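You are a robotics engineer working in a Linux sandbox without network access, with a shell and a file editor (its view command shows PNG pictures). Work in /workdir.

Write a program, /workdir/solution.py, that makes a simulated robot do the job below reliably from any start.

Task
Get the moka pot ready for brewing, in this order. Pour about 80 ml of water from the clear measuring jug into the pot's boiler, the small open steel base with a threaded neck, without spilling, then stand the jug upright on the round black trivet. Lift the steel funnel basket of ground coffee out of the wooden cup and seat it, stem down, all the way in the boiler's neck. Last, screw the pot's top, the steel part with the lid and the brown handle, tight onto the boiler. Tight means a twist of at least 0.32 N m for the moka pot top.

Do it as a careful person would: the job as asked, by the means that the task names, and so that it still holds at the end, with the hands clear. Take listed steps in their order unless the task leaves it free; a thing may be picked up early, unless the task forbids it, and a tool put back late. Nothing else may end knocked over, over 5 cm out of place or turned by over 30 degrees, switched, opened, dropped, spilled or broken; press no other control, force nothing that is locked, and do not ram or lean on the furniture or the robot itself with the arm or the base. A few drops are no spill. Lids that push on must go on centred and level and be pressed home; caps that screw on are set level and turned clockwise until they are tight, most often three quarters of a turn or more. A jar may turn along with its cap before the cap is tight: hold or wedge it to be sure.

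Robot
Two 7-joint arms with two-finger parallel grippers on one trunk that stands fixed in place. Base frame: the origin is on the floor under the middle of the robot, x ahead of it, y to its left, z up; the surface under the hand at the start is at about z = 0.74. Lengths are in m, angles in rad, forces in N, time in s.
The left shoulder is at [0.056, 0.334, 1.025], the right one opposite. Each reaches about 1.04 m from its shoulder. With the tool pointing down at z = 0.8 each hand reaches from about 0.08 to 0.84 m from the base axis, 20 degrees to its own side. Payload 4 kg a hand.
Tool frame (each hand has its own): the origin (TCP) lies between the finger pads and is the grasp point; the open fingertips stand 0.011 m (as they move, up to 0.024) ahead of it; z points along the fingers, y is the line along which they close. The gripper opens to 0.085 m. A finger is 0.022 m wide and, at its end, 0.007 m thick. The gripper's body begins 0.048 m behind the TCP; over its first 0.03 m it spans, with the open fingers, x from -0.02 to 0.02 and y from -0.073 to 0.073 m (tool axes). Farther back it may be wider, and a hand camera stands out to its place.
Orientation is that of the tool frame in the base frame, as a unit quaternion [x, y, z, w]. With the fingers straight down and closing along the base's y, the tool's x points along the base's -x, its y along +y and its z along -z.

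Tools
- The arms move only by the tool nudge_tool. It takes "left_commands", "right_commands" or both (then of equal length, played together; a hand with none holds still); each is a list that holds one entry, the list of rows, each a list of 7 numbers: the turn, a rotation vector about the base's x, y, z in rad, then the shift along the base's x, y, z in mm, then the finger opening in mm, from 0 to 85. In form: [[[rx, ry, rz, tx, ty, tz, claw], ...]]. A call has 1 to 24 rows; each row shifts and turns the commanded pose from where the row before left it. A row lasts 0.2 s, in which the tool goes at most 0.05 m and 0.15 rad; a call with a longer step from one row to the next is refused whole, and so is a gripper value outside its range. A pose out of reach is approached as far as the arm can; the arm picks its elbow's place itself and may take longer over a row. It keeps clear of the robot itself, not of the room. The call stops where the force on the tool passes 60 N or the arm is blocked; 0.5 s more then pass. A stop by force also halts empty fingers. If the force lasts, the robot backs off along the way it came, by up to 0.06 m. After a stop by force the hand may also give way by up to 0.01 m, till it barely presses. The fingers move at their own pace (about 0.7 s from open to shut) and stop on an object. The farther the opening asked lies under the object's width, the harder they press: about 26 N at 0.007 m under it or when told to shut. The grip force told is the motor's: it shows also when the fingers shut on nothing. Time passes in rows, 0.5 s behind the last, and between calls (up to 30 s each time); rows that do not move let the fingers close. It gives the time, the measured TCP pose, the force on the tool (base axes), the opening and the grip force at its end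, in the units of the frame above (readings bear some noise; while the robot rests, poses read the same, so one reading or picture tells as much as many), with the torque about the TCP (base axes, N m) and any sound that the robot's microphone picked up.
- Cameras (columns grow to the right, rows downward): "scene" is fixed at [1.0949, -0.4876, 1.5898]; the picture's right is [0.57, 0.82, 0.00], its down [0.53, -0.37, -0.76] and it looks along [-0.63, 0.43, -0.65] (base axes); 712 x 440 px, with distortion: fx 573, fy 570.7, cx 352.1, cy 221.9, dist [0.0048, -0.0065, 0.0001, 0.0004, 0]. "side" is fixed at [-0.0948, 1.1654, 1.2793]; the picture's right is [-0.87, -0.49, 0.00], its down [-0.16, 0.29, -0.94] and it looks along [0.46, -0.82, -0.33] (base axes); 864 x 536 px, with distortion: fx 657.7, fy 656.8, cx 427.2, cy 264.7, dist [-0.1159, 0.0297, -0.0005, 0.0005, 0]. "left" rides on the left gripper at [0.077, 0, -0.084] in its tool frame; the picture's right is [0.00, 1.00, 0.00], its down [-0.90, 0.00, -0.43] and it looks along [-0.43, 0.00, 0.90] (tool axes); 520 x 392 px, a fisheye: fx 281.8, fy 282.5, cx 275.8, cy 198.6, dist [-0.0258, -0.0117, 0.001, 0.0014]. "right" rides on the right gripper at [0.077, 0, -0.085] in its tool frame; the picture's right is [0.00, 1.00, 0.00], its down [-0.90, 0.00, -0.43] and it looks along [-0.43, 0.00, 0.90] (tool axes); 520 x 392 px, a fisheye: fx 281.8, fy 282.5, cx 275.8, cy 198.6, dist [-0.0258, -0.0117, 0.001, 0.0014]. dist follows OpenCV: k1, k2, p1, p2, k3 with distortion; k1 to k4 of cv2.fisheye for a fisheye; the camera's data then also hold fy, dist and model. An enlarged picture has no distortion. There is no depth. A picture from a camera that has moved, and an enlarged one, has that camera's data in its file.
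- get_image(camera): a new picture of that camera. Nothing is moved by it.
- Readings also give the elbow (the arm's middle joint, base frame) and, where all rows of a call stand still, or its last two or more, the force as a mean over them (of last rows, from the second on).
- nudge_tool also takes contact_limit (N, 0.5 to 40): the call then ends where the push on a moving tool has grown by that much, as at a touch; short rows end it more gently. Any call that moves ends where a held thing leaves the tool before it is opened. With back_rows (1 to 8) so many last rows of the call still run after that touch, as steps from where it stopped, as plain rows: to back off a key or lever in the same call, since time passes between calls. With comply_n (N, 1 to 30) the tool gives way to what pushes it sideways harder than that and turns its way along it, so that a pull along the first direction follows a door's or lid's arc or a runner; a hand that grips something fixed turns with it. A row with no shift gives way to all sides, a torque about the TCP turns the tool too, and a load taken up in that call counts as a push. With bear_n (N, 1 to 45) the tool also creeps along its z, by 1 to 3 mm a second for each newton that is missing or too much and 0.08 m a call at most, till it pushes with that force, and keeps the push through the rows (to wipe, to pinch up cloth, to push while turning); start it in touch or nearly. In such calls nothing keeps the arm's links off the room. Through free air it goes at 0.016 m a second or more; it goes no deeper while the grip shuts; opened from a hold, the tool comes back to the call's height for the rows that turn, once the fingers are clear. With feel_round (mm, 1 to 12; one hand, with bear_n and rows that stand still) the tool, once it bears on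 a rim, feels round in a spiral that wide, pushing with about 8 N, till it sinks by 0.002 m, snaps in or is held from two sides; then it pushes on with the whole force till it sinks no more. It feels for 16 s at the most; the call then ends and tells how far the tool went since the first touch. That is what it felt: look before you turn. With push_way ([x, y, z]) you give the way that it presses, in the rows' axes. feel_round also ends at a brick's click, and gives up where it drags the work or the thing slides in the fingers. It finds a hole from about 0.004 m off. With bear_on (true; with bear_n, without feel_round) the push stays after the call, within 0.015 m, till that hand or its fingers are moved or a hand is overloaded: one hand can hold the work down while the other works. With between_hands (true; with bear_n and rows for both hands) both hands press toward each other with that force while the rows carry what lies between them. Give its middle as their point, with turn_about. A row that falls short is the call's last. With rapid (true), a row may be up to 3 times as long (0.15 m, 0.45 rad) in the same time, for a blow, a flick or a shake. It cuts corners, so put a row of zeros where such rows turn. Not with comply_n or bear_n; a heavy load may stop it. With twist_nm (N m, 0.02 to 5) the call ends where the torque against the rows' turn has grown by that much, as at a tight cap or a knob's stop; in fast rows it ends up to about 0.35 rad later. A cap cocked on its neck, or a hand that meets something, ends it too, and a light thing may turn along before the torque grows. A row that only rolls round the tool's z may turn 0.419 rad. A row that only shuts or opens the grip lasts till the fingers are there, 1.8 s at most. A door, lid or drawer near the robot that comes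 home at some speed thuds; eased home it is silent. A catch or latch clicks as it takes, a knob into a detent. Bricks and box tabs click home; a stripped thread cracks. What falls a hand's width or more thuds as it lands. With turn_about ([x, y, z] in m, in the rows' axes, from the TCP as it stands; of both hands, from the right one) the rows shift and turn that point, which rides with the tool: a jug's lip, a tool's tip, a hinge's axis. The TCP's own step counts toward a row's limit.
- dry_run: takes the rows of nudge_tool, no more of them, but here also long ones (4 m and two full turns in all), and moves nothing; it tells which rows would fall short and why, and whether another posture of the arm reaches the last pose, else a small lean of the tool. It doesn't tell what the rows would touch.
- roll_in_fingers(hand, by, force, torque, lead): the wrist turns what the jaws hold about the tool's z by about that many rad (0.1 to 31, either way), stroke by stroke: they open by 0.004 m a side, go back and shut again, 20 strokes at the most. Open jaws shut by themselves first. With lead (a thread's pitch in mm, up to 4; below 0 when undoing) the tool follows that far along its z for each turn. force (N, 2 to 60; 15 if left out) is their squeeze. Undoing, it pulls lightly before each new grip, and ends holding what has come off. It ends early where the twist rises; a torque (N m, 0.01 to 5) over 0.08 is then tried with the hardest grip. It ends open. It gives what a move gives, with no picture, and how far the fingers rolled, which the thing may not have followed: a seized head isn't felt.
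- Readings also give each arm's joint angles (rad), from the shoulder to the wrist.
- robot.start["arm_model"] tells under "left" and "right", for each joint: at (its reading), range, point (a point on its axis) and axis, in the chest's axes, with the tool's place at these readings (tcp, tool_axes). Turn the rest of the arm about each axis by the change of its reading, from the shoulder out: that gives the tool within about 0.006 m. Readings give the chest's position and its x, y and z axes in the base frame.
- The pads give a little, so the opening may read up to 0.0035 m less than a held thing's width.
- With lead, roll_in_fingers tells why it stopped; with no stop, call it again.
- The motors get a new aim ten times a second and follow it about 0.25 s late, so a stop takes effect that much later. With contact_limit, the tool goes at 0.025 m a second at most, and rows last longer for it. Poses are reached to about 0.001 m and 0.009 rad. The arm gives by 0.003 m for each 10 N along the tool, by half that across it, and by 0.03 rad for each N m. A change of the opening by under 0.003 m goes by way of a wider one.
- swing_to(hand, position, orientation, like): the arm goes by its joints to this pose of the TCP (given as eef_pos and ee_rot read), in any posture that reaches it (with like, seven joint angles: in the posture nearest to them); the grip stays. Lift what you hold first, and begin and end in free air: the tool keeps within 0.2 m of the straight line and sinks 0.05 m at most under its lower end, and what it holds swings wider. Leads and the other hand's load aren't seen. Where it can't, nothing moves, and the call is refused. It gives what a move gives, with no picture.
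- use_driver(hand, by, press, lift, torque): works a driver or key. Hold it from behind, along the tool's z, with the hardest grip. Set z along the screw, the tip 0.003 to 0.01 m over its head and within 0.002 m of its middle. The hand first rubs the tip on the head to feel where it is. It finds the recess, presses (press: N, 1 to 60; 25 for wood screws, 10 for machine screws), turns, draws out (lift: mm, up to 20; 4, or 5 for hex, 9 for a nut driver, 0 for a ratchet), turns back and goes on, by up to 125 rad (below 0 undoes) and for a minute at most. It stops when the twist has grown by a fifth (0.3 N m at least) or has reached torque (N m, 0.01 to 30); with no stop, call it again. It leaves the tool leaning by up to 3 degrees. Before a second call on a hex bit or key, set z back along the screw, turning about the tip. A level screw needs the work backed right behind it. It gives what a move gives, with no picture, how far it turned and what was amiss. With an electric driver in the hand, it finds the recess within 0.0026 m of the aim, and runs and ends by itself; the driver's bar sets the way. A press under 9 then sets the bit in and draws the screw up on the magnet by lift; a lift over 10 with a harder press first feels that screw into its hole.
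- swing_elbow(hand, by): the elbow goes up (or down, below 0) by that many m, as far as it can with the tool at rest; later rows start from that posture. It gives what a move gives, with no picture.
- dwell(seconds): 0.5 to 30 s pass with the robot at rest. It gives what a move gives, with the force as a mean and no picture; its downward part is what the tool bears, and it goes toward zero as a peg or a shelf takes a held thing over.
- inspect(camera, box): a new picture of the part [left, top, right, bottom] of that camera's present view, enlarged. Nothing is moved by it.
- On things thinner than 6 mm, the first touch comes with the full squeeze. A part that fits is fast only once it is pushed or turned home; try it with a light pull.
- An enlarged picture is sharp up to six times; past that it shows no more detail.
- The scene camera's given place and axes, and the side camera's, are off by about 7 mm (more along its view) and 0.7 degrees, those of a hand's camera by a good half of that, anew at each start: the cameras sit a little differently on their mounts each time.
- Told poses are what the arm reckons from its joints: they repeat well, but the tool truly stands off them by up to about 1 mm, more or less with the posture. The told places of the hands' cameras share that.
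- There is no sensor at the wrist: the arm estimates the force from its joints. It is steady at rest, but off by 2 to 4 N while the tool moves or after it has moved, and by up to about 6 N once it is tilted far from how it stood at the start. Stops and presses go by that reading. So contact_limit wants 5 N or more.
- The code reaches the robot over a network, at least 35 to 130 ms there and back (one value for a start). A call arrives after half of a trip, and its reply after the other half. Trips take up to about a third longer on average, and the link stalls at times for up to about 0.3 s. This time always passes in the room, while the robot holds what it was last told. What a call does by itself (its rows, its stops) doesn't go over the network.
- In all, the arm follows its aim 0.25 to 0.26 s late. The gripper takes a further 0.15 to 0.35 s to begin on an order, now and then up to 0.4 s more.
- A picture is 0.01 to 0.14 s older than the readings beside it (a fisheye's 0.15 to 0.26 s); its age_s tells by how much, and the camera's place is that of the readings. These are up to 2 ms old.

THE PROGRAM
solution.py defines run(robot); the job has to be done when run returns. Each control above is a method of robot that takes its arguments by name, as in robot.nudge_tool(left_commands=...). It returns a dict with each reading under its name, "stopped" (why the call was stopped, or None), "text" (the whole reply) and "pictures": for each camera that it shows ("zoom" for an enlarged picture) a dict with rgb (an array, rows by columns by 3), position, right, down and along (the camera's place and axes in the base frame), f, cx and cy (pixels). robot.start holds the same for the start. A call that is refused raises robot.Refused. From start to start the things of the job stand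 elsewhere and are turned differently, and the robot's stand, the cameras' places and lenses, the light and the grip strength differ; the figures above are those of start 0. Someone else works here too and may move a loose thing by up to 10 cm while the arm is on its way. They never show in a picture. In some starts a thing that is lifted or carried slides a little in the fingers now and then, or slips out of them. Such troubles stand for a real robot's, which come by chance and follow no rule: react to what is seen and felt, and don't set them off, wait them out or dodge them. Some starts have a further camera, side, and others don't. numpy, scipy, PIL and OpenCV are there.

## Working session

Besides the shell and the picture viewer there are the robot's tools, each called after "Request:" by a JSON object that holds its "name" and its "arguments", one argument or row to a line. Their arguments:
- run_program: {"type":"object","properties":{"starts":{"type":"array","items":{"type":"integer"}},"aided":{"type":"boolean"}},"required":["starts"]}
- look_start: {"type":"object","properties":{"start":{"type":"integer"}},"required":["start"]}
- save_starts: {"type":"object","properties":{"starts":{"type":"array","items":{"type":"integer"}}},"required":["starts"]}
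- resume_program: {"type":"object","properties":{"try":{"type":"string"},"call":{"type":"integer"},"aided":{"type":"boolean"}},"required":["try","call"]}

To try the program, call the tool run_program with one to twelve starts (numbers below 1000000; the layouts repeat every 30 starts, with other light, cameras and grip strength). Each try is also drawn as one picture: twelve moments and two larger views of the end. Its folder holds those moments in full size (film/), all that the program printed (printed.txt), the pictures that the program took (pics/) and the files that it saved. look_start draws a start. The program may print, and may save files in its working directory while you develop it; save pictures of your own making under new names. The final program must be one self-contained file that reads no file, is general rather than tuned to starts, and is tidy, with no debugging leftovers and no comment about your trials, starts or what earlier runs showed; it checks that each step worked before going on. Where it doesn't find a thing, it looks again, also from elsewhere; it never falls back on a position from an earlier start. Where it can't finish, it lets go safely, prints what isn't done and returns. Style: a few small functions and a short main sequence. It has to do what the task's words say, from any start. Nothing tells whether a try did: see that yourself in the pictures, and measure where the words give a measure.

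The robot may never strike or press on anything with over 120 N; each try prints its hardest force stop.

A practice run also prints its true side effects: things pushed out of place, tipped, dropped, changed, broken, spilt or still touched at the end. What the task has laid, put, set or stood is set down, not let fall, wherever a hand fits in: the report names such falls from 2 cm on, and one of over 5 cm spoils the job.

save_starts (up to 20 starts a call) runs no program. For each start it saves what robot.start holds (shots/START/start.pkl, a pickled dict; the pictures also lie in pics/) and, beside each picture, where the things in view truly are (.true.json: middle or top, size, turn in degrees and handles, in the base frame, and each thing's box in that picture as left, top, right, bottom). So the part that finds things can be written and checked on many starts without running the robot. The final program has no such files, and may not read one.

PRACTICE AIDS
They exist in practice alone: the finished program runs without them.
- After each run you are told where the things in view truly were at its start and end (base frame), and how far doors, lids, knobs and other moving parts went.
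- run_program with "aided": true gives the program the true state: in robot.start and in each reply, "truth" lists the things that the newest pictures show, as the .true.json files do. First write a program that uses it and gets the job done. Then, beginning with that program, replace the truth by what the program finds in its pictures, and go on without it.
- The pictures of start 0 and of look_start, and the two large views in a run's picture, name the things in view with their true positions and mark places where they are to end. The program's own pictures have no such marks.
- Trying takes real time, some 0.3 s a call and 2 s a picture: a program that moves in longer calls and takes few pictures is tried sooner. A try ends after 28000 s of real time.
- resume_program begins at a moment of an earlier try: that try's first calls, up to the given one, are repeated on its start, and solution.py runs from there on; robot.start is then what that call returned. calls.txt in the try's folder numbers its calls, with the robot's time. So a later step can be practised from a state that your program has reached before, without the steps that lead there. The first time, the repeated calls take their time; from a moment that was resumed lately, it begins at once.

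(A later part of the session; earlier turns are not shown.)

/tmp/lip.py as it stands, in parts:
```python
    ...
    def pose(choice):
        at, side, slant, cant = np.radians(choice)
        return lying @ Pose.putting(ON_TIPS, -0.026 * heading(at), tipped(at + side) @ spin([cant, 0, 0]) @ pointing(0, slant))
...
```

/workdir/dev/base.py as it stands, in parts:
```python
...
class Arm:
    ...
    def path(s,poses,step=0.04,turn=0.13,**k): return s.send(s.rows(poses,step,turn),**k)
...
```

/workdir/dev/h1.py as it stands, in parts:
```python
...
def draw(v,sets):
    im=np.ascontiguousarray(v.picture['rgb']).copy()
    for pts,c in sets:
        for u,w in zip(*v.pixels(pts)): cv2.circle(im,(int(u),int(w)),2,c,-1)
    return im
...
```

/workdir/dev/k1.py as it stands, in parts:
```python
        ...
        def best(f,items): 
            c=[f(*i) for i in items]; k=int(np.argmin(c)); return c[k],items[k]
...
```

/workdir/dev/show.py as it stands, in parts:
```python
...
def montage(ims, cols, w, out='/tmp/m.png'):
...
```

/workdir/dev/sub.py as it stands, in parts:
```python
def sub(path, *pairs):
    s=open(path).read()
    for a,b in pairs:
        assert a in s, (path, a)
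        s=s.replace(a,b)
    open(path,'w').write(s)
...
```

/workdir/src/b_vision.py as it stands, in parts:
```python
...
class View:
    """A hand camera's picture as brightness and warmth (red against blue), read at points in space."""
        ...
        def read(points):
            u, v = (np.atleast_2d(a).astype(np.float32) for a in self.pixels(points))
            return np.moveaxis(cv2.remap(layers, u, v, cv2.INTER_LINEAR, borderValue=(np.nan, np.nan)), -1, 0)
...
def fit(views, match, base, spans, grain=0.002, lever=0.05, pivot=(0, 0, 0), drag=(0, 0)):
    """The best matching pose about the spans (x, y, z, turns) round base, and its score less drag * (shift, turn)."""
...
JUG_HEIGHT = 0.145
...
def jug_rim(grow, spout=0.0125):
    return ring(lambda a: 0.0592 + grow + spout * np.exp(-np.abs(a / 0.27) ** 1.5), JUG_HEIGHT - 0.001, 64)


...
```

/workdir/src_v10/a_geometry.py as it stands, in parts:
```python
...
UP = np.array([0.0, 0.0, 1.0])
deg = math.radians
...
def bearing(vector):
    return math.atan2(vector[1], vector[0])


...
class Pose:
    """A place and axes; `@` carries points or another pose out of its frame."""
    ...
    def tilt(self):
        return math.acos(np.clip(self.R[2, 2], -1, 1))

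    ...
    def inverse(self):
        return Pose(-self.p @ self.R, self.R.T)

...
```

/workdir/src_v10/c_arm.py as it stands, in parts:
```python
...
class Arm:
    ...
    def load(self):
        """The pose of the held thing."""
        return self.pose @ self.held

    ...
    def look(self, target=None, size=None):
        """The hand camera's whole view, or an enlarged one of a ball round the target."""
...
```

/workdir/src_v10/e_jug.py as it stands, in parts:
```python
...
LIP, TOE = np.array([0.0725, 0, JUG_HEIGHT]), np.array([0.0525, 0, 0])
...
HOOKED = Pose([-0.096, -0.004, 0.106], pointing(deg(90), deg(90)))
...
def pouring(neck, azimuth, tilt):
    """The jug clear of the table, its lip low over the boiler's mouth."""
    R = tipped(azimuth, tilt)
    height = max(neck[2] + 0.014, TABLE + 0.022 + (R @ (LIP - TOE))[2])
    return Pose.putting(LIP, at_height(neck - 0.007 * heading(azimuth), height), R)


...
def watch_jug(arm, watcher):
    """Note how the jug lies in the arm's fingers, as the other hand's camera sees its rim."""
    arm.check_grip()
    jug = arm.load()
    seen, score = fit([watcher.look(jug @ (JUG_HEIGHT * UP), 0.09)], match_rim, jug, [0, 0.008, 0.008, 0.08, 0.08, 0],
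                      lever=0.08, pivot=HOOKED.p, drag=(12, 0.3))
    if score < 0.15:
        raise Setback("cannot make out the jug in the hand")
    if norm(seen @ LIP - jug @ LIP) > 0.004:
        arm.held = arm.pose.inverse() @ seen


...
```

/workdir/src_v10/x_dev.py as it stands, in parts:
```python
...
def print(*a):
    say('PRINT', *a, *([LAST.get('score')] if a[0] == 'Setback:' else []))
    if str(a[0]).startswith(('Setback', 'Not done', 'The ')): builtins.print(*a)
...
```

View /tmp/m.png

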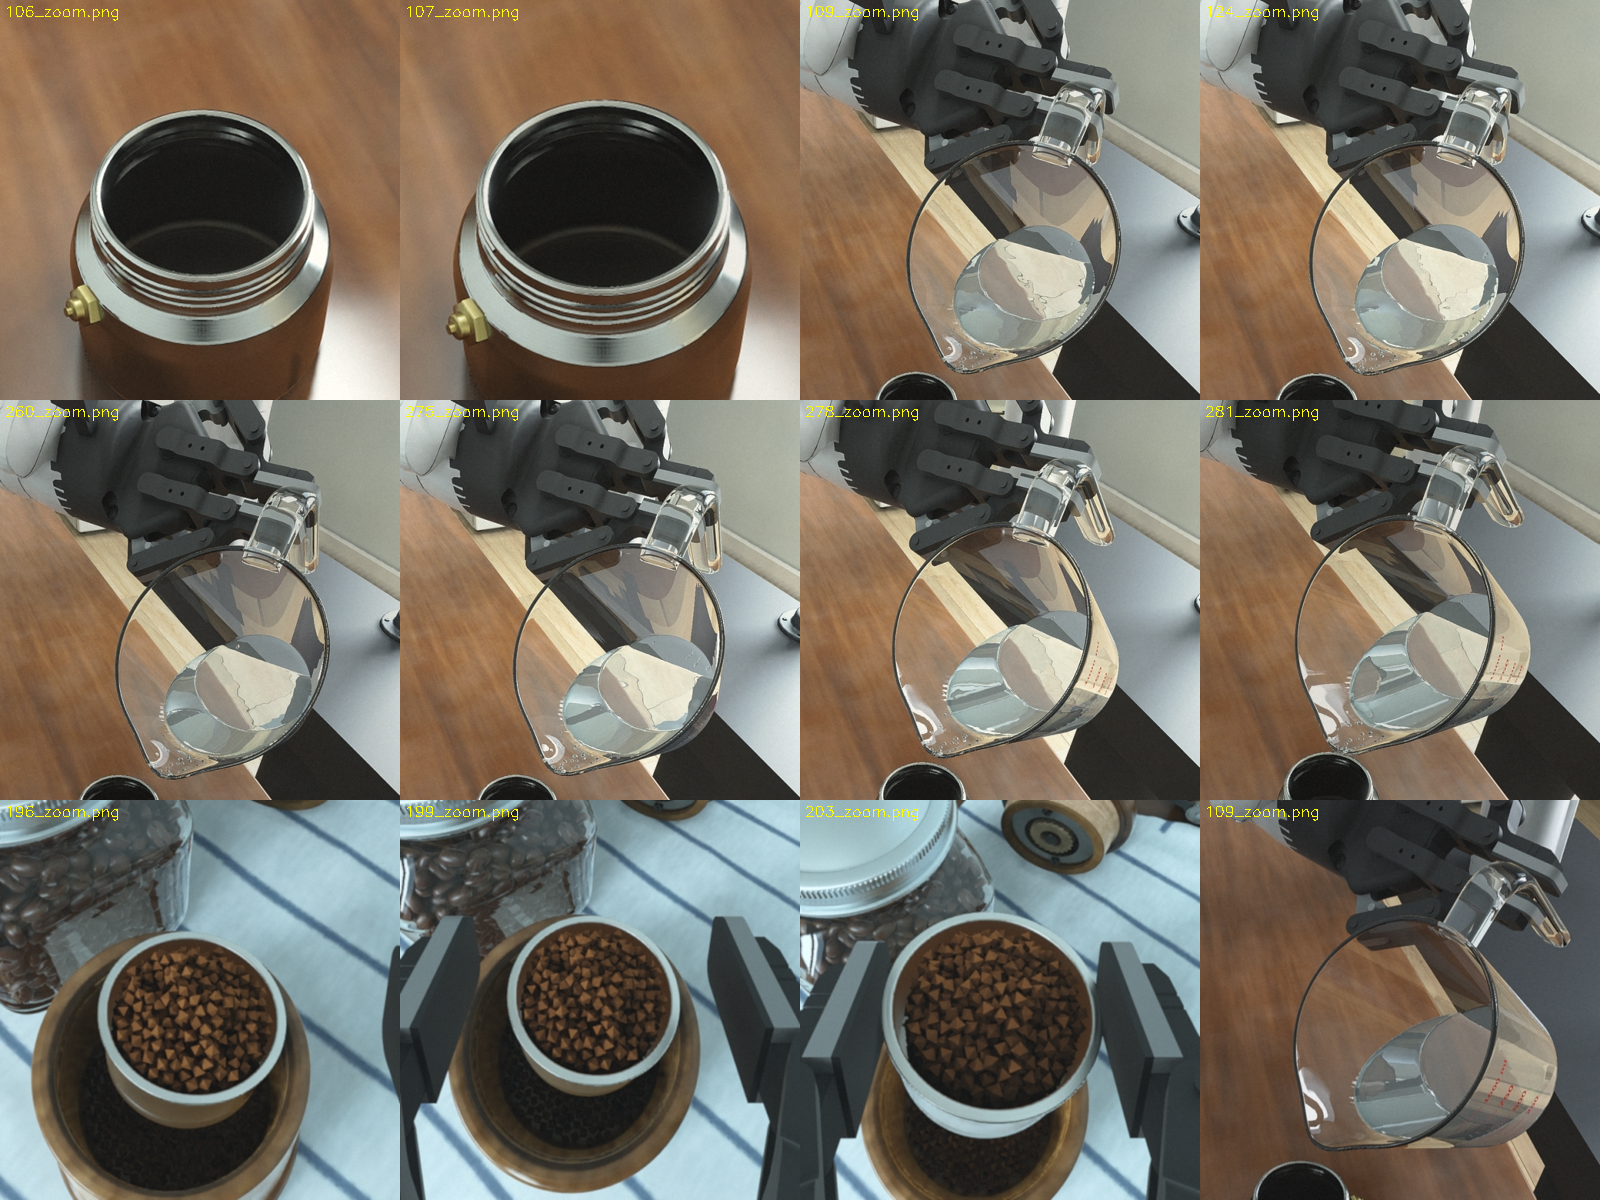

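```bash
cd /workdir && cat src/x_dev.py && cat > dev/q1.py <<'EOF'
from h1 import *
import json
from PIL import Image
exec(open('src/e_jug.py').read())
def vw(run,n):
    p=json.load(open(f'runs/{run}/pics/{n:03d}_zoom.json')); p['rgb']=np.array(Image.open(f'runs/{run}/pics/{n:03d}_zoom.png').convert('RGB'))
    return View(p,Pose())
ims=[]
for run,ns,neck in (('071_start1048',(109,124,245,260,275,278,281),[0.418,0.183,0.8015]),('071_start1053',(109,),[0.396,0.152,0.8015])):
  for n in ns:
    v=vw(run,n); best=None
    for az in (40,55,70):
      for tl in (30,42,54):
        jug=pouring(np.array(neck),deg(az),deg(tl))
        seen,s=fit([v],match_rim,jug,[0.012,0.012,0.012,0.1,0.1,0],grain=0.003,lever=0.08,pivot=JUG_HEIGHT*UP)
        seen,s=fit([v],match_rim,seen,[0.002,0.002,0.002,0.03,0.03,0.3],grain=0.002,lever=0.08,pivot=JUG_HEIGHT*UP)
        if best is None or s>best[1]: best=(seen,s)
    seen,s=best
    print(run,n,round(s,2),'tilt',round(math.degrees(seen.tilt()),1),'az of axis',round(math.degrees(bearing(seen.R[:,2])),1),'lip',(seen@LIP-neck)*1000,'hook',(seen@HOOKED.p-neck)*1000)
    ims.append((draw(v,[(seen@jug_rim(0),(255,0,0)),([seen@HOOKED.p],(0,255,0))]),f'{n} {s:.2f}'))
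montage(ims,4,400)
EOF
time python dev/q1.py
```

```text
# ---------------------------------------------------------------- dev helpers
import pickle, sys, builtins, traceback, time
np.set_printoptions(precision=4, suppress=True, linewidth=200)
LAST, DATA, LOG = {}, [], open('log.txt', 'w')
T0 = time.time()
def say(*a): builtins.print(f"[{LAST.get('n')}]", *a, file=LOG, flush=True)
def print(*a):
    say('PRINT', *a, *([LAST.get('score')] if a[0] == 'Setback:' else []))
    if str(a[0]).startswith(('Setback', 'Not done', 'The ')): builtins.print(*a)
def mm(v): return np.round(np.asarray(v) * 1000, 1)
def true_jug():
    t = LAST['measuring jug']; c = np.array(t['centre']); az = deg(t['yaw'] + 180)
    return Pose.putting([-0.015, 0, 0.0722], c, tipped(az, deg(t['tilt'])))
def true_place(name):
    try:
        if name == 'jug': return true_jug().p
        if name == 'boiler': return at_height(LAST['moka boiler neck']['top'], 0.8015)
        if name == 'trivet': return at_height(LAST['trivet']['centre'], 0.754)
        if name == 'top': t = LAST['moka pot top']; return np.array(t['centre']) + 0.019 * heading(deg(t['yaw'])) + UP * 0.045
        if name == 'funnel': return np.array(LAST['coffee funnel basket']['centre']) + [0.005, 0.003, 0.028]
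        if name == 'jar': return at_height(LAST['jar lid']['centre'], 0.871)
    except KeyError: return np.full(3, np.nan)
TRUE_NAMES = {'jug': ('measuring jug',), 'handle': ('measuring jug',), 'funnel': ('coffee funnel basket',), 'top': ('moka pot top',)}
_call = Arm.call
def _logged(self, tool, **a):
    t0 = time.time()
    try: o = _call(self, tool, **a)
    except self.robot.Refused as e: say('REFUSED', tool, str(e)[:200]); raise
    LAST['n'] = LAST.get('n', 0) + 1
    LAST['clock'] = o.get('clock', LAST.get('clock'))
    spent = LAST.setdefault('spent', {}); spent[tool] = np.add(spent.get(tool, 0), [1, time.time() - t0])
    b = LAST['bench']
    if self.side + '_joint angles' in o: LAST['joints' + self.side] = np.array(o[self.side + '_joint angles'])
    for arm in (b.left, b.right):
        for n in TRUE_NAMES.get(arm.holding, ()): LAST.setdefault('touched', set()).add(n)
    for t in o.get('truth', []):
        if 'centre' in t or t['name'] == 'moka boiler neck':
            old = LAST.get(t['name'])
            if old and t['name'] not in ('moka pot lid', 'lid') and 'centre' in t and norm(np.subtract(old['centre'], t['centre'])) > 0.006 and t['name'] not in LAST.get('touched', ()): say('MOVED', t['name'], old['centre'], old.get('yaw'), t['centre'], t.get('yaw'), t.get('tilt'))
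            LAST[t['name']] = t; LAST.get('touched', set()).discard(t['name'])
    if o.get('stopped'): say('  ! STOPPED', self.side, tool, o['stopped'].split(';')[0].replace('the force on the tool changed by as much as was asked', 'touch'))
    if 'bear_n' in a and b.screwer: say('twist', round(b.turned, 1), mm(self.pose.p - b.places['boiler'].p), self.force.round(0), round(self.roll, 1), self.width, round(self.torque[2], 2))
    elif self.holding in ('top', 'funnel') and ('bear_n' in a or 'contact_limit' in a or o.get('stopped')): say('  at', mm(self.load().p - b.places['boiler'].p), self.force.round(0), self.torque.round(2), self.width)
    extra = [l for l in o['text'].split('\n') if not l.startswith(('left', 'right', 'chest', 'clock', 'stops so', 'stopped'))]
    if extra and extra != ['every row is in reach'] and tool not in ('inspect', 'get_image', 'swing_elbow'): say('  >', str(extra)[:200])
    if tool in ('inspect', 'get_image'):
        st = [f.name for f in traceback.extract_stack()[:-2] if f.name not in ('_w', '_logged', '<listcomp>')][-3:]
        pic = dict(list(o['pictures'].values())[0]); pic['rgb'] = cv2.imencode('.png', pic['rgb'])[1]
        DATA.append(dict(n=LAST['n'], tag=st, side=self.side, tool=(self.pose.p, self.pose.R), mount=(self.mount.p, self.mount.R), held=(self.held.p.copy(), self.held.R), picture=pic, truth={k: v for k, v in LAST.items() if isinstance(v, dict) and 'name' in v}))
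    return o
Arm.call = _logged
def spy(owner, name, after, before=None):
    f = owner[name] if isinstance(owner, dict) else getattr(owner, name)
    def _w(*a, **k):
        if before: before(*a)
        r = f(*a, **k)
        try: after(r, *a)
        except Exception as e: say('spy failed', name, repr(e))
        return r
    owner.__setitem__(name, _w) if isinstance(owner, dict) else setattr(owner, name, _w)
G = globals()
spy(G, 'fit', lambda r, *a: (LAST.__setitem__('score', (LAST.get('score', [])[-2:] + [round(float(r[1]), 2)])), LAST.__setitem__('fit', r[0])))
spy(Bench, '__init__', lambda r, b, *a: LAST.__setitem__('bench', b))
spy(Bench, 'confirm', lambda r, b, arm, name, place: say('confirm', arm.side[0], name, r, LAST.pop('score', None), 'err', mm((b.places[name].p if r else place) - true_place(name)), round(math.degrees(bearing(b.places[name].R[:, 0]))) if r else '', np.round((b.places[name].p if r else place)[:2], 3)))
spy(Bench, 'make_sure', lambda r, b, arm, name, *a: say('sure', name, LAST.pop('score')[-1], mm(LAST['fit'].p - b.places[name].p)))
spy(G, 'true_mount', lambda r, *a: say('mount', mm(r[0].p), Rotation.from_matrix(r[0].R).as_rotvec(degrees=True).round(2), mm(r[1])))
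def _keep(arm, *a): LAST['held'] = (arm.held.p.copy(), arm.held.R.copy())
def _same(arm): return 'same' if np.allclose(arm.held.p, LAST['held'][0]) else 'NEW'
def _jug(r, arm, *a):
    j = LAST['fit']; d = (arm.pose @ HOOKED.inverse()).inverse() @ j
    say('jug in hand', _same(arm), len(a), LAST.pop('score', [0])[-1], 'w', arm.width, 'turn', Rotation.from_matrix(d.R).as_rotvec(degrees=True).round(1), mm(d @ HOOKED.p - HOOKED.p), 'tilt', round(math.degrees(math.acos(j.R[2, 2])), 1), *(('true', LAST['measuring jug']['tilt'], 'lip err', mm(j @ LIP - true_jug() @ LIP), 'used', mm(arm.load() @ LIP - true_jug() @ LIP)) if 'measuring jug' in LAST else ()))
spy(G, 'watch_jug', _jug, _keep)
spy(G, 'millilitres', lambda r, *a: say('  ml', round(r, 1), LAST.pop('score', [0])[-1], 't', LAST['clock']))
def _funnel(r, arm):
    f = arm.load(); r = arm.held; t = LAST.get('coffee funnel basket')
    say('funnel in hand', LAST.pop('score', [0])[-1], mm(r.p), r.R[:, 2].round(3), 'tilt', round(math.degrees(math.acos(f.R[2, 2])), 1), *(('true', t['tilt'], 'err', mm(f @ [0, 0, -0.029] - t['centre'])) if t else ()))
spy(G, 'see_held_funnel', _funnel)
spy(G, 'dip_funnel', lambda r, arm, neck, az: say('SINK',  'aim', mm((neck - LAST['bench'].places['boiler'].p) @ tipped(bearing(arm.pose.R[:, 2])))[:2], 'is', mm((arm.load().p - neck) @ tipped(bearing(arm.pose.R[:, 2]))), 'tilt', (arm.load().R[:, 2] @ tipped(bearing(arm.pose.R[:, 2])) * 57.3)[:2].round(1)))
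def _top(r, arm):
    t = LAST.get('moka pot top')
    say('top in hand', _same(arm), LAST.pop('score', [0])[-1], mm(arm.pose.inverse() @ (LAST['fit'] @ LID_SEEN).p), 'in-hand tilt', round(180 - math.degrees((arm.pose.inverse() @ LAST['fit'] @ LID_SEEN).tilt()), 1), 'w', arm.width, *(('true tilt', t['tilt'], 'err', mm(arm.load().p - true_place('top'))) if t else ()))
spy(G, 'see_held_top', _top, _keep)
spy(G, 'see_funnel', lambda r, arm, e: arm.holding or say('seated?', LAST.pop('score')[-1], mm(r.p - e.p), round(math.degrees(r.tilt()), 1), LAST.get('coffee funnel basket', {}).get('centre'), LAST.get('coffee funnel basket', {}).get('tilt')))
spy(Arm, 'fly', lambda r, arm, goal, *a: say('carry' if arm.holding else 'fly', arm.side[0], np.round(a, 3), goal.p.round(3), 'strain', round(arm.strain(goal), 2), arm.posture(goal).round(1), (LAST['joints' + arm.side] * np.resize([arm.sign, 1], 7)).round(1), 't', LAST['clock']))
spy(G, 'lip_grasp', lambda r, b, cup: say('LYING', LAST['score'], cup.p, round(math.degrees(bearing(cup.R[:, 0]))), 'way', round(math.degrees(bearing(r.R[:, 2]))), 'lean', round(180 - math.degrees(r.tilt()))))

spy(G, 'attempt', lambda r, *a: say('==== step', r, 'clock', LAST.get('clock'), 'wall', round(time.time() - T0)))
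_run = run
def run(robot):
    try: _run(robot)
    except Exception:
        say(traceback.format_exc()); builtins.print('CRASH', traceback.format_exc()[-300:])
    finally:
        say('spent', LAST.get('spent'), 'cpu', time.process_time())
        pickle.dump(DATA, open('data.pkl', 'wb'))
071_start1048 109 0.06 tilt 40.5 az of axis 28.1 lip [ -5.8 -17.6  54.9] hook [-123.7 -117.4  132.7]
071_start1048 124 0.07 tilt 33.5 az of axis 38.3 lip [  1.  -17.   56.5] hook [-109.8 -135.8  115.9]
071_start1048 245 0.07 tilt 38.4 az of axis 43.8 lip [16.6  7.4 76.4] hook [ -56.  -133.6  145.5]
071_start1048 260 0.09 tilt 37.8 az of axis 57.7 lip [18.   9.7 78.3] hook [ -55.1 -129.5  150.3]
071_start1048 275 0.06 tilt 43.8 az of axis 40.0 lip [-18.5 -11.8  51.6] hook [-138.2 -100.1  139.9]
071_start1048 278 0.42 tilt 50.0 az of axis 39.3 lip [-11.5 -12.2  23.7] hook [-124.9  -91.6  127.4]
071_start1048 281 0.75 tilt 57.3 az of axis 31.2 lip [ -6.9 -12.   22.3] hook [-117.1  -69.1  142.8]
071_start1053 109 0.83 tilt 49.9 az of axis 32.8 lip [ -6.2 -12.5  28.6] hook [-125.6  -82.5  132.4]
real	2m23.422s
user	4m3.077s
sys	0m28.848s
```

```bash
cd /workdir && cat > dev/q1.py <<'EOF'
from h1 import *
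import json
from PIL import Image
from multiprocessing import Pool
exec(open('src/e_jug.py').read())
def vw(run,n):
    p=json.load(open(f'runs/{run}/pics/{n:03d}_zoom.json')); p['rgb']=np.array(Image.open(f'runs/{run}/pics/{n:03d}_zoom.png').convert('RGB'))
    return View(p,Pose())
def one(a):
    run,n,neck=a; v=vw(run,n); t=time.time()
    jug=pouring(np.array(neck)+[-0.001,-0.008,0.008],deg(30),deg(49))
    seen,s0=fit([v],match_rim,jug,[0.004,0.008,0.016,0.1,0.4,0],grain=0.004,lever=0.08,pivot=HOOKED.p)
    t=time.time()-t
    d=jug.inverse()@seen
    print(run,n,round(s0,2),round(t,1),'s tilt',round(math.degrees(seen.tilt()),1),'turn',Rotation.from_matrix(d.R).as_rotvec(degrees=True),'hook',(d@HOOKED.p-HOOKED.p)*1000,'lip',(seen@LIP-neck)*1000,flush=True)
    return (draw(v,[(seen@jug_rim(0),(255,0,0)),(jug@jug_rim(0),(0,0,255)),([seen@HOOKED.p],(0,255,0))]),f'{n} {s0:.2f}')
if __name__=='__main__':
    cv2.setNumThreads(1)
    A=[('071_start1048',n,[0.418,0.183,0.8015]) for n in (109,124,185,245,260,275,278)]+[('071_start1053',109,[0.396,0.152,0.8015])]
    montage(Pool(4).map(one,A),4,400)
EOF
time OMP_NUM_THREADS=1 python dev/q1.py
```

```text
071_start1048 109 0.33 0.8 s tilt 64.5 turn [-7.6 15.2 -0. ] hook [ 2.5 13.  17.8] lip [-29.5  -7.   16.7]
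071_start1048 185 0.32 0.8 s tilt 64.0 turn [-3.5 15.   0. ] hook [ 2.5 12.1 16.9] lip [-28.2  -8.5  16.9]
071_start1048 245 0.29 0.9 s tilt 59.5 turn [ 2.7 10.5  0. ] hook [  0.4   0.5 -16.6] lip [-35.3 -28.5   5.7]
071_start1048 124 0.32 0.9 s tilt 63.1 turn [-10.7  13.4  -0. ] hook [ 1.5 12.1 11.3] lip [-31.2  -7.5  16.4]
071_start1048 275 0.36 0.8 s tilt 68.9 turn [ 7.2 19.6 -0. ] hook [ 5.4 11.6 18.9] lip [-33.2 -14.6   8. ]
071_start1048 260 0.3 0.9 s tilt 59.5 turn [ 6.4 10.2 -0. ] hook [ -0.2  -5.  -22.5] lip [-35.4 -36.7   2.9]
071_start1048 278 0.77 0.7 s tilt 53.4 turn [-1.   4.4 -0. ] hook [5.8 4.3 8. ] lip [-8.1 -6.5 31. ]
071_start1053 109 0.53 0.8 s tilt 50.5 turn [1.7 1.5 0. ] hook [6.5 6.  4.8] lip [-5.  -4.7 35.1]
real	0m2.303s
user	0m3.176s
sys	0m0.869s
```

View /tmp/m.png

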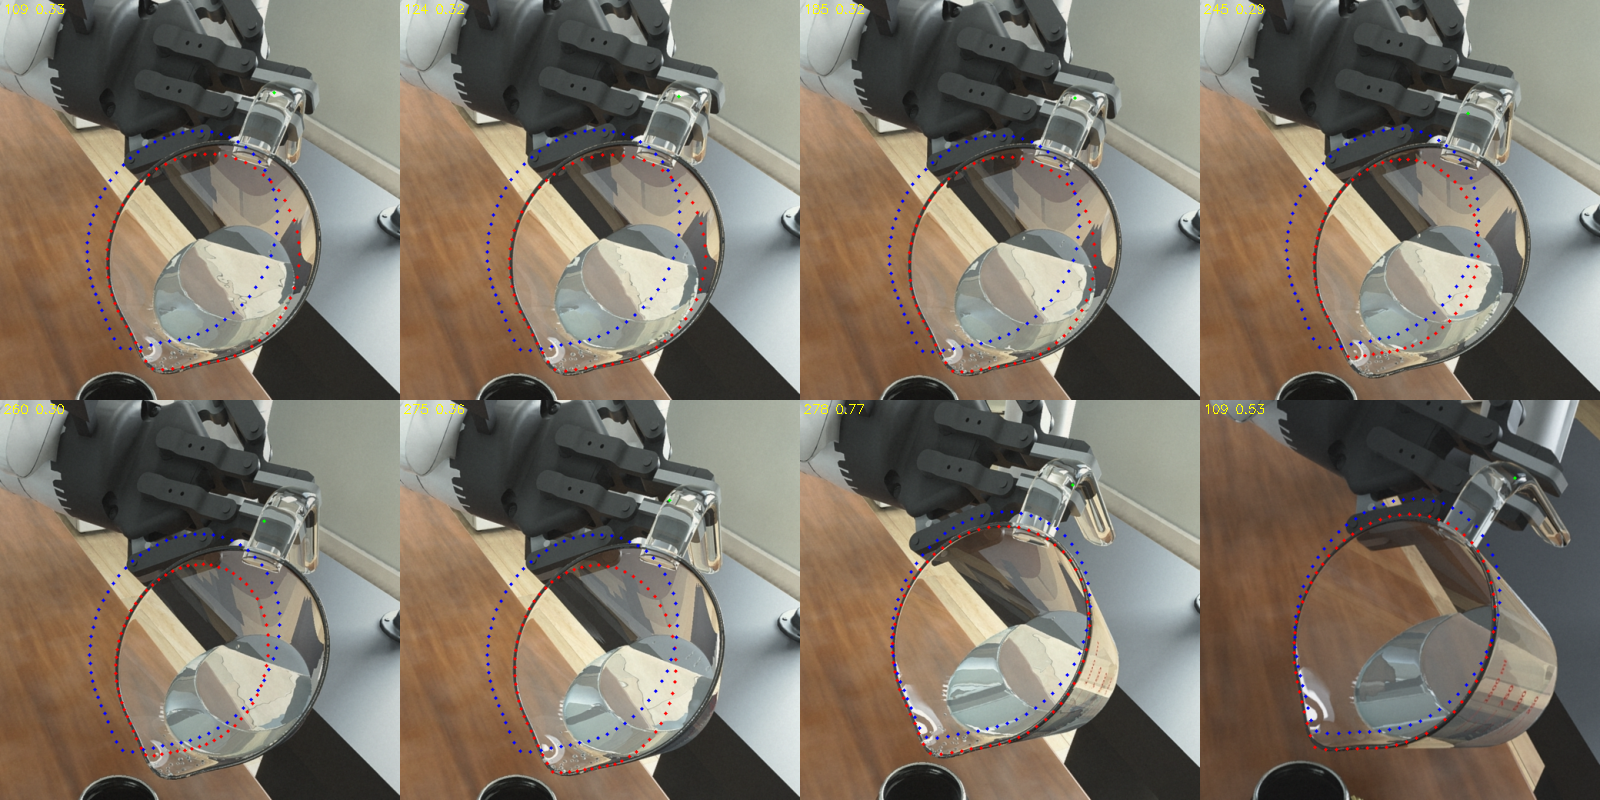

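```bash
cd /workdir && sed -i 's/\[0.004,0.008,0.016,0.1,0.4,0\]/[0.008,0.012,0.012,0.5,0.1,0]/' dev/q1.py && time OMP_NUM_THREADS=1 python dev/q1.py; grep -h "jug in hand" runs/06[123]*/log.txt | awk '{print}' | grep NEW | cut -c1-120 | head -20
```

```text
071_start1048 124 0.57 1.2 s tilt 51.7 turn [-20.   -0.3   0. ] hook [ 1.3 12.3 -2.5] lip [-22.7   8.9  36.2]
071_start1048 109 0.57 1.5 s tilt 50.0 turn [-16.7  -1.1   0. ] hook [ 2.3 13.5 -1.7] lip [-19.6  10.1  38.5]
071_start1048 245 0.53 1.5 s tilt 50.9 turn [-20.9  -1.4  -0. ] hook [ 2.8 16.3 -3.5] lip [-23.6  14.4  37. ]
071_start1048 185 0.68 1.5 s tilt 49.1 turn [-9.1 -0.5 -0. ] hook [ 1.5 15.5 -1.5] lip [-18.    7.3  39. ]
071_start1048 260 0.51 1.2 s tilt 50.3 turn [-11.5   0.4  -0. ] hook [ 1.5 20.  -0.5] lip [-21.9  11.8  37.2]
071_start1048 278 0.37 1.0 s tilt 52.8 turn [-5.2  3.6  0. ] hook [ 7.3 -1.  -0.5] lip [-10.4 -11.1  25.9]
071_start1048 275 0.24 1.1 s tilt 49.7 turn [-16.8  -1.4  -0. ] hook [  4.   10.8 -14. ] lip [-24.9   4.2  29.9]
071_start1053 109 0.78 1.1 s tilt 49.1 turn [-1.3  0.1 -0. ] hook [ 8.9  0.4 -5. ] lip [-6.1 -9.5 30.3]
[86] jug in hand NEW 1 0.61 w 0.0097 turn [-4.3  0.7 -0.2] [ 0.   1.9 -6.1] tilt 49.6 true 51 lip err [ 1.  -8.3 -2.6] u
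[92] jug in hand NEW 1 0.78 w 0.0097 turn [-8.2  2.3 -0.2] [ 0.   1.7 -5.7] tilt 57.8 true 58 lip err [  1.6 -14.8  -4.2
[108] jug in hand NEW 1 0.47 w 0.0097 turn [-6.1  2.6 -0.3] [ 0.2  6.2 -0.7] tilt 63.2 true 63 lip err [  6.  -16.6  -2.
[83] jug in hand NEW 1 0.87 w 0.01 turn [-0.1  2.4 -0.1] [-0.  -0.8 -1.7] tilt 50.7 true 50 lip err [-1.7 -3.3 -2.8] use
[83] jug in hand NEW 1 0.73 w 0.0105 turn [-1.3  2.3 -0.5] [ 0.   2.1 -5.9] tilt 51.1 true 50 lip err [-1.7 -6.3 -6.4] u
[109] jug in hand NEW 1 0.57 w 0.0105 turn [-2.3  3.2 -0.5] [0.3 1.3 1.1] tilt 65.4 true 63 lip err [ 0.5 -4.8 -4.1] use
[85] jug in hand NEW 1 0.48 w 0.0097 turn [-5.6 -0.9  0.2] [-0.   2.2 -7.8] tilt 48.0 true 51 lip err [ 1.5 -6.4  1.3] u
[91] jug in hand NEW 1 0.55 w 0.0097 turn [-7.1  4.1 -0.1] [-0.1  2.5  0.3] tilt 60.7 true 59 lip err [  2.3 -14.5  -4.4
[72] jug in hand NEW 1 0.65 w 0.01 turn [-2.3  2.2 -0.1] [-0.  -3.4 -1.8] tilt 50.7 true 50 lip err [-2.8  0.8 -2.5] use
[78] jug in hand NEW 1 0.56 w 0.01 turn [-0.6  1.6 -0.1] [ 0.1 -0.7  0.7] tilt 55.1 true 55 lip err [ 0.3 -1.2 -0.1] use
[92] jug in hand NEW 1 0.36 w 0.0096 turn [-4.9  5.2  0.1] [ 0.  -9.4 -1.3] tilt 53.5 true 50 lip err [-8.8 -4.  -9.4] u
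[95] jug in hand NEW 1 0.26 w 0.0096 turn [ 1.   4.1 -0.1] [ 0.7 -2.6  6.1] tilt 52.0 true 50 lip err [-0.5 -4.1 -1.4] u
[139] jug in hand NEW 1 0.33 w 0.0096 turn [ 1.8  2.7 -0.2] [ 0.7 -1.2  6. ] tilt 64.5 true 64 lip err [-1.4  4.3  0.5] 
[85] jug in hand NEW 1 0.56 w 0.0105 turn [0.5 1.3 0.2] [-0.  -2.1 -4.4] tilt 50.0 true 50 lip err [-3.7  0.3 -3.2] used
[103] jug in hand NEW 1 0.38 w 0.0099 turn [-2.9  3.8  0.2] [ 0.1 -4.  -1.1] tilt 64.3 true 61 lip err [-9.1 -0.3 -7.1] 
[88] jug in hand NEW 1 0.59 w 0.0096 turn [-2.7  4.5  0.1] [-0.  -2.1 -1.2] tilt 52.9 true 51 lip err [-4.  -7.1 -6.7] u
[112] jug in hand NEW 1 0.26 w 0.0096 turn [ 3.3  1.9 -0. ] [0.3 3.1 2.7] tilt 62.0 true 62 lip err [ 4.2 -4.2  0.8] use
[126] jug in hand NEW 1 0.34 w 0.0096 turn [-4.2  6.2  0.2] [0.5 5.5 8.4] tilt 67.5 true 63 lip err [-3.3 -3.8 -5.3] use
[138] jug in hand NEW 1 0.36 w 0.0096 turn [-1.6  3.6  0.2] [0.2 7.5 5.8] tilt 62.1 true 61 lip err [ 6.  -8.6 -0. ] use
[87] jug in hand NEW 1 0.56 w 0.0096 turn [-5.2  1.6  0.2] [-0.   4.8 -3.6] tilt 50.4 true 51 lip err [ 2.3 -9.5 -1.9] u
real	0m3.189s
user	0m4.586s
sys	0m1.249s
```

View /tmp/m.png

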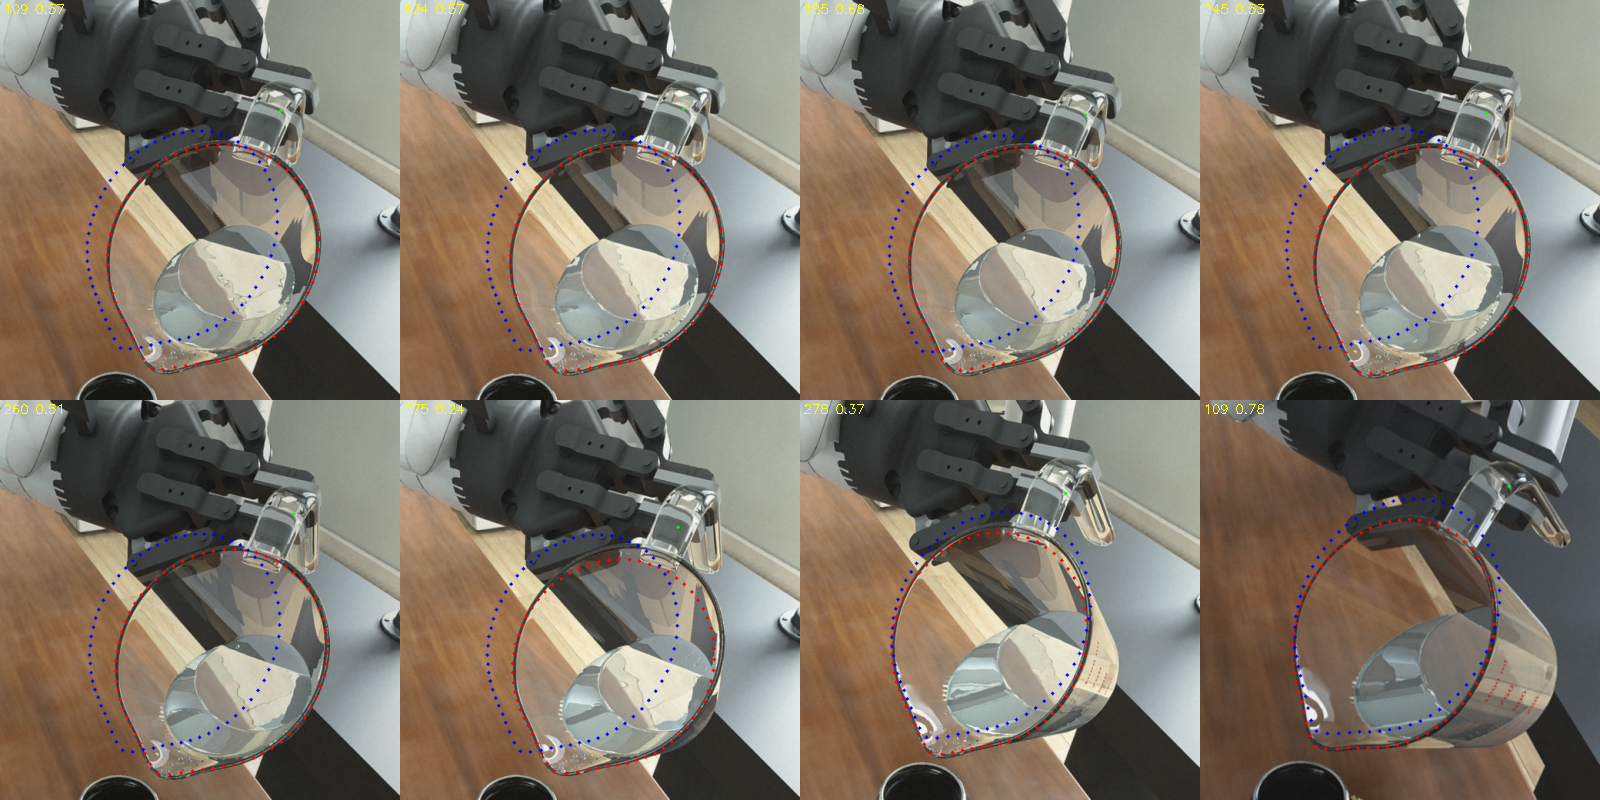

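```bash
cd /workdir && cp -r src src_v11 && python - <<'EOF'
import sys; sys.path.insert(0,'dev')
from sub import sub
sub('src/e_jug.py',
('''    seen, score = fit([watcher.look(jug @ (JUG_HEIGHT * UP), 0.09)], match_rim, jug, [0, 0.008, 0.008, 0.08, 0.08, 0],
                      lever=0.08, pivot=HOOKED.p, drag=(12, 0.3))
''','''    search = partial(fit, [watcher.look(jug @ (JUG_HEIGHT * UP), 0.09)], match_rim, jug,
                     lever=0.08, pivot=HOOKED.p, drag=(12, 0.3))
    seen, score = search([0, 0.008, 0.008, 0.08, 0.08, 0])
    if score < 0.3:         # it may have swung far round the pinch
        seen, score = max((seen, score), search([0, 0.02, 0.012, 0.45, 0.08, 0], 0.003), key=lambda found: found[1])
'''))
sub('src/x_dev.py',
("picture=pic, truth=","picture=pic, jug=(b.right.load().p, b.right.load().R), right=(b.right.pose.p, b.right.pose.R), truth="),
("LAST.pop('score', [0])[-1], 'w', arm.width, 'turn'","LAST.pop('score', [0]), 'w', arm.width, 'turn'"))
EOF
./build.sh; grep -h "jug in hand" runs/06[123]*/log.txt | awk '{print $7}' | sort -n | awk '{a[NR]=$1} END{print NR, a[1],a[5],a[10],a[20],a[int(NR/10)],a[int(NR/2)]}'
```

```text
362 0.22 0.25 0.27 0.33 0.37 0.56
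```

Request:
{"name": "run_program", "arguments": {
  "starts": [1048],
  "aided": true
}}

```text
start 1048: the program ran to its end; ended at 412 s after 239 calls; force stops 0; side effects: none; picture: runs/072_start1048/film.png
truly, at the start (base frame, m): measuring jug middle [0.408, -0.451, 0.812], turned -141.0 degrees; moka boiler middle [0.421, 0.184, 0.771], turned 13.0 degrees; trivet top [0.406, 0.442, 0.754], turned -91.0 degrees; coffee funnel basket middle [0.792, 0.104, 0.8], turned -33.0 degrees; moka boiler neck top [0.418, 0.183, 0.746], turned 139.0 degrees; moka pot lid middle [0.58, -0.15, 0.836], turned to -0.0 degrees (shut 0.0, open 112.0); trivet middle [0.406, 0.442, 0.747], turned -91.0 degrees; moka pot top middle [0.58, -0.131, 0.787], turned -90.0 degrees; jar lid middle [0.781, 0.208, 0.863], turned 8.0 degrees; coffee bean jar middle [0.781, 0.208, 0.805], turned 8.0 degrees
truly, at the end (base frame, m): measuring jug middle [0.39, 0.444, 0.827], turned -179.0 degrees; moka boiler middle [0.43, 0.188, 0.771], turned -60.0 degrees; trivet top [0.406, 0.442, 0.754], turned -91.0 degrees; coffee funnel basket middle [0.429, 0.191, 0.775], turned -83.0 degrees; moka boiler neck top [0.428, 0.191, 0.746], turned 66.0 degrees
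truly, parts that move: moka pot lid turns from 0 (shut) to 112 (open) degrees: -0 at the start, -0 to -0 on the way, -0 at the end; frother switch slides from 0 (shut) to 8 (open) mm: 0 at the start, 0 to 0 on the way, 0 at the end; frother whisk turns from 0 (shut) to 360 (open) degrees: -0 at the start, -0 to -0 on the way, -0 at the end; mill crank turns from 0 (shut) to 360 (open) degrees: -0 at the start, -0 to -0 on the way, -0 at the end
The boiler holds about 84 ml of water.
The moka pot is ready.
```

```bash
cd /workdir; grep -E "jug in hand|  ml|====|carry|spent|STOPPED" runs/072_start1048/log.txt | cut -c1-220
```

```text
[38] ==== step True clock 75.3 wall 150
[57] ==== step True clock 115.0 wall 214
[83] carry r [ 0.968 -0.12 ] [0.25  0.081 0.969] strain 0.78 [ 0.4  0.9  0.   2.1  1.7 -1.6 -0.6] [ 0.3  0.9 -0.2  2.1  1.7 -1.4 -0.6] t 182.9
[85]   ml 0.0 0.9 t 182.9
[87] jug in hand NEW 1 [0.6] w 0.0095 turn [-6.5  0.7 -0.1] [-0.   3.  -4.3] tilt 49.2 true 50 lip err [ 1.4 -5.6 -1.7] used [ 1.4 -5.6 -1.7]
[90] jug in hand same 1 [0.68] w 0.0095 turn [-6.8  1.4 -0.2] [-0.   2.  -3.7] tilt 53.7 true 54 lip err [  5.  -14.5  -2.9] used [  5.5 -13.2  -1.6]
[91]   ml 0.0 0.9 t 188.8
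[93] jug in hand same 1 [0.71] w 0.0095 turn [-6.5  1.8 -0.2] [-0.   2.4 -2.6] tilt 57.1 true 57 lip err [  6.2 -15.8  -3.1] used [  6.7 -14.6  -1.5]
[94]   ml 0.0 0.89 t 190.4
[96] jug in hand same 1 [0.67] w 0.0095 turn [-5.7  3.1 -0.3] [-0.   3.3 -0.6] tilt 60.0 true 59 lip err [  5.1 -15.9  -3.2] used [  6.5 -14.4  -0.2]
[97]   ml 0.0 0.84 t 191.8
[99] jug in hand same 1 [0.64] w 0.0095 turn [-5.2  1.4 -0.2] [-0.   4.1 -2.4] tilt 59.6 true 60 lip err [  6.9 -15.   -1.5] used [  6.7 -15.1  -1. ]
[100]   ml 0.0 0.74 t 193.2
[102] jug in hand same 1 [0.63] w 0.0095 turn [-5.7  2.7 -0.3] [-0.   3.  -0.9] tilt 62.0 true 61 lip err [  5.2 -16.4  -3.9] used [  6.1 -14.8  -1.5]
[103]   ml 0.0 0.6 t 194.6
[105] jug in hand same 1 [0.59] w 0.0095 turn [-5.3  1.9 -0.2] [-0.   4.1 -1.4] tilt 63.1 true 63 lip err [  6.  -15.2  -1.3] used [  6.1 -15.1  -0.3]
[106]   ml 26.3 0.61 t 196.0
[108]   ml 41.8 0.6 t 197.6
[110]   ml 53.6 0.57 t 198.9
[112]   ml 59.0 0.58 t 200.2
[114]   ml 59.0 0.59 t 201.4
[116] jug in hand same 1 [0.61] w 0.0095 turn [-5.4  1.6 -0.2] [-0.   3.9 -2. ] tilt 62.9 true 63 lip err [  6.7 -16.3  -1.7] used [  6.5 -16.3  -1.1]
[117]   ml 63.6 0.54 t 202.6
[119]   ml 68.1 0.52 t 204.1
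[121]   ml 68.1 0.49 t 205.4
[123] jug in hand same 1 [0.59] w 0.0095 turn [-5.6  2.2 -0.2] [-0.   4.1 -0.8] tilt 64.6 true 64 lip err [  6.6 -16.4  -2.7] used [  7.  -16.4  -1.5]
[124]   ml 71.7 0.53 t 206.7
[126]   ml 80.8 0.5 t 208.2
[129]   ml 83.5 0.66 t 212.3
[129] ==== step True clock 212.3 wall 589
[133] carry r [0.973 0.   ] [0.295 0.329 0.982] strain 0.71 [ 0.9  1.   0.   1.8  0.8 -1.5 -0.7] [ 0.6  1.1 -0.4  1.8  0.9 -1.2 -0.4] t 221.8
[136] carry r [0.982 0.   ] [0.37  0.435 0.986] strain 0.6 [ 1.   1.1  0.   1.5  0.6 -1.2 -0.7] [ 0.8  1.2 -0.4  1.5  0.7 -1.  -0.5] t 224.8
[139]   ! STOPPED right nudge_tool stopped in row 11 (right hand): touch
[145] ==== step True clock 243.1 wall 647
[164] carry r [0.91 0.12] [0.416 0.048 0.885] strain 0.61 [ 0.3  0.9  0.   2.2  1.3 -1.2  0. ] [ 0.   0.9 -0.3  2.2  1.3 -0.9  0.1] t 286.7
[180] ==== step True clock 305.0 wall 786
[194] carry r [0.838 0.   ] [0.391 0.08  0.839] strain 0.54 [ 0.9  0.7  0.   1.5 -0.   0.9  1.5] [ 0.8  0.7 -0.2  1.5  0.1  0.9  1.4] t 330.3
[199]   ! STOPPED right nudge_tool stopped in row 10 (right hand): touch
[232] ==== step True clock 398.6 wall 1004
[239] spent {'nudge_tool': array([112.    , 502.5037]), 'swing_to': array([ 31.    , 219.9097]), 'get_image': array([4.    , 9.6532]), 'inspect': array([ 75.    , 189.3968]), 'dry_run': array([9.    , 6.4641]), 'swing_el
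```

```bash
cd /workdir && sed -n '/^_run = run/,$p' runs/070_*/solution.py | cut -c1-240; grep -E "mount|confirm .* True" runs/072_start1048/log.txt | cut -c1-160 | head -20; sed -n 78,90p runs/071_start1048/calls.txt; uptime
```

```text
_run = run
def run(robot):
    try: _run(robot)
    except Exception:
        say(traceback.format_exc()); builtins.print('CRASH', traceback.format_exc()[-300:])
    finally:
        say('spent', LAST.get('spent'), 'cpu', time.process_time())
        pickle.dump(DATA, open('data.pkl', 'wb'))
class Proxy:
    def __init__(self, robot):
        self.r = robot
        self.start = dict(robot.dwell(seconds=0.5))
        self.start['pictures'] = {s: robot.get_image(camera=s)['pictures'][s] for s in ('left', 'right')}
    def __getattr__(self, n): return getattr(self.r, n)
def setup(robot):
    b = Bench(Proxy(robot))
    b.right.wrist_flipped = True
    b.places.update(funnel=Pose([0.7966, 0.0624, 0.828], tipped(deg(38), deg(13))), boiler=Pose([0.305, -0.15, 0.8015]), trivet=Pose([0.342, 0.202, 0.754]),
                    top=Pose([0.58, -0.2, 0.832], tipped(deg(90))), jug=Pose([0.338, 0.208, 0.754], tipped(deg(36))), jar=Pose([0.781, 0.158, 0.871]))
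    b.right.mount = Pose([0.0026, -0.0021, 0.002], spin(np.radians([-0.08, -0.22, -0.06])))
    b.lost = set()
    return b
def _run(robot):
    b = setup(robot)
    attempt(b, seat_funnel)
    attempt(b, screw_top)
    b.right.rest()
[7] confirm r jug True [0.72, 0.88, 0.88] err [  3.3   0.8 -10.4] 39 [ 0.423 -0.441]
[8] confirm r top True [0.73, 0.86] err [-4.   1.4 -0. ] 96 [ 0.576 -0.149]
[11] confirm l boiler True [0.8] err [0.3 0.5 0. ] 0 [0.418 0.184]
[12] confirm l trivet True [0.69] err [2.2 1.1 0. ] 0 [0.408 0.443]
[15] confirm l funnel True [0.52, 0.84, 0.9] err [ 0.3  0.1 -0. ] -1 [0.797 0.107]
[35] mount [-0.8  1.4 -0.8] [-0.01  0.1  -0.17] 0.4
[36] confirm l boiler True [0.76, 0.68, 0.63] err [0. 0. 0.] 0 [0.418 0.183]
[54] mount [ 1.9  2.1 -5.7] [-0.04  0.04  0.34] 0.5
[55] confirm r boiler True [0.83, 0.82, 0.77] err [-0.2 -0.3  0. ] 0 [0.418 0.183]
[59] confirm r jug True [0.75, 0.94, 0.94] err [-0.9 -0.2 -4.3] 39 [ 0.419 -0.442]
[71] confirm r jug True [0.56, 0.68, 0.68] err [ 0.2  0.6 -0.7] -41 [ 0.418 -0.441]
[79] confirm l boiler True [0.71] err [-0.6 -0.1  0. ] 0 [0.417 0.183]
[84] confirm l boiler True [0.72] err [-0.7 -0.4  0. ] 0 [0.417 0.183]
[134] confirm l trivet True [0.9] err [-0.1  0.4  0. ] 0 [0.406 0.442]
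[145] confirm r jug True [0.62, 0.75, 0.75] err [-1.   2.  -2.2] 2 [0.404 0.446]
[149] confirm r funnel True [0.51, 0.8, 0.87] err [ 0.1 -0.9 -0. ] -1 [0.797 0.106]
[151] confirm r jar True [0.72] err [-1.9 -2.6  0. ] 0 [0.779 0.205]
[155] confirm r funnel True [0.49, 0.8, 0.87] err [-0.6 -0.3 -0. ] -1 [0.796 0.107]
[165] confirm r boiler True [0.49] err [ 0.  -0.5  0. ] 0 [0.418 0.182]
[185] confirm r top True [0.8, 0.63] err [-0.5 -0.1 -0. ] 95 [ 0.58 -0.15]
78 171.5 s nudge_tool
79 171.6 s inspect
80 172.0 s dry_run
81 177.4 s nudge_tool
82 178.6 s nudge_tool
83 180.7 s swing_elbow
84 180.8 s inspect
85 181.0 s inspect
86 183.6 s nudge_tool
87 183.8 s inspect
88 185.3 s nudge_tool
89 187.5 s nudge_tool
90 188.3 s nudge_tool
 15:45:43 up 21:04,  0 users,  load average: 0.00, 0.02, 0.10
```

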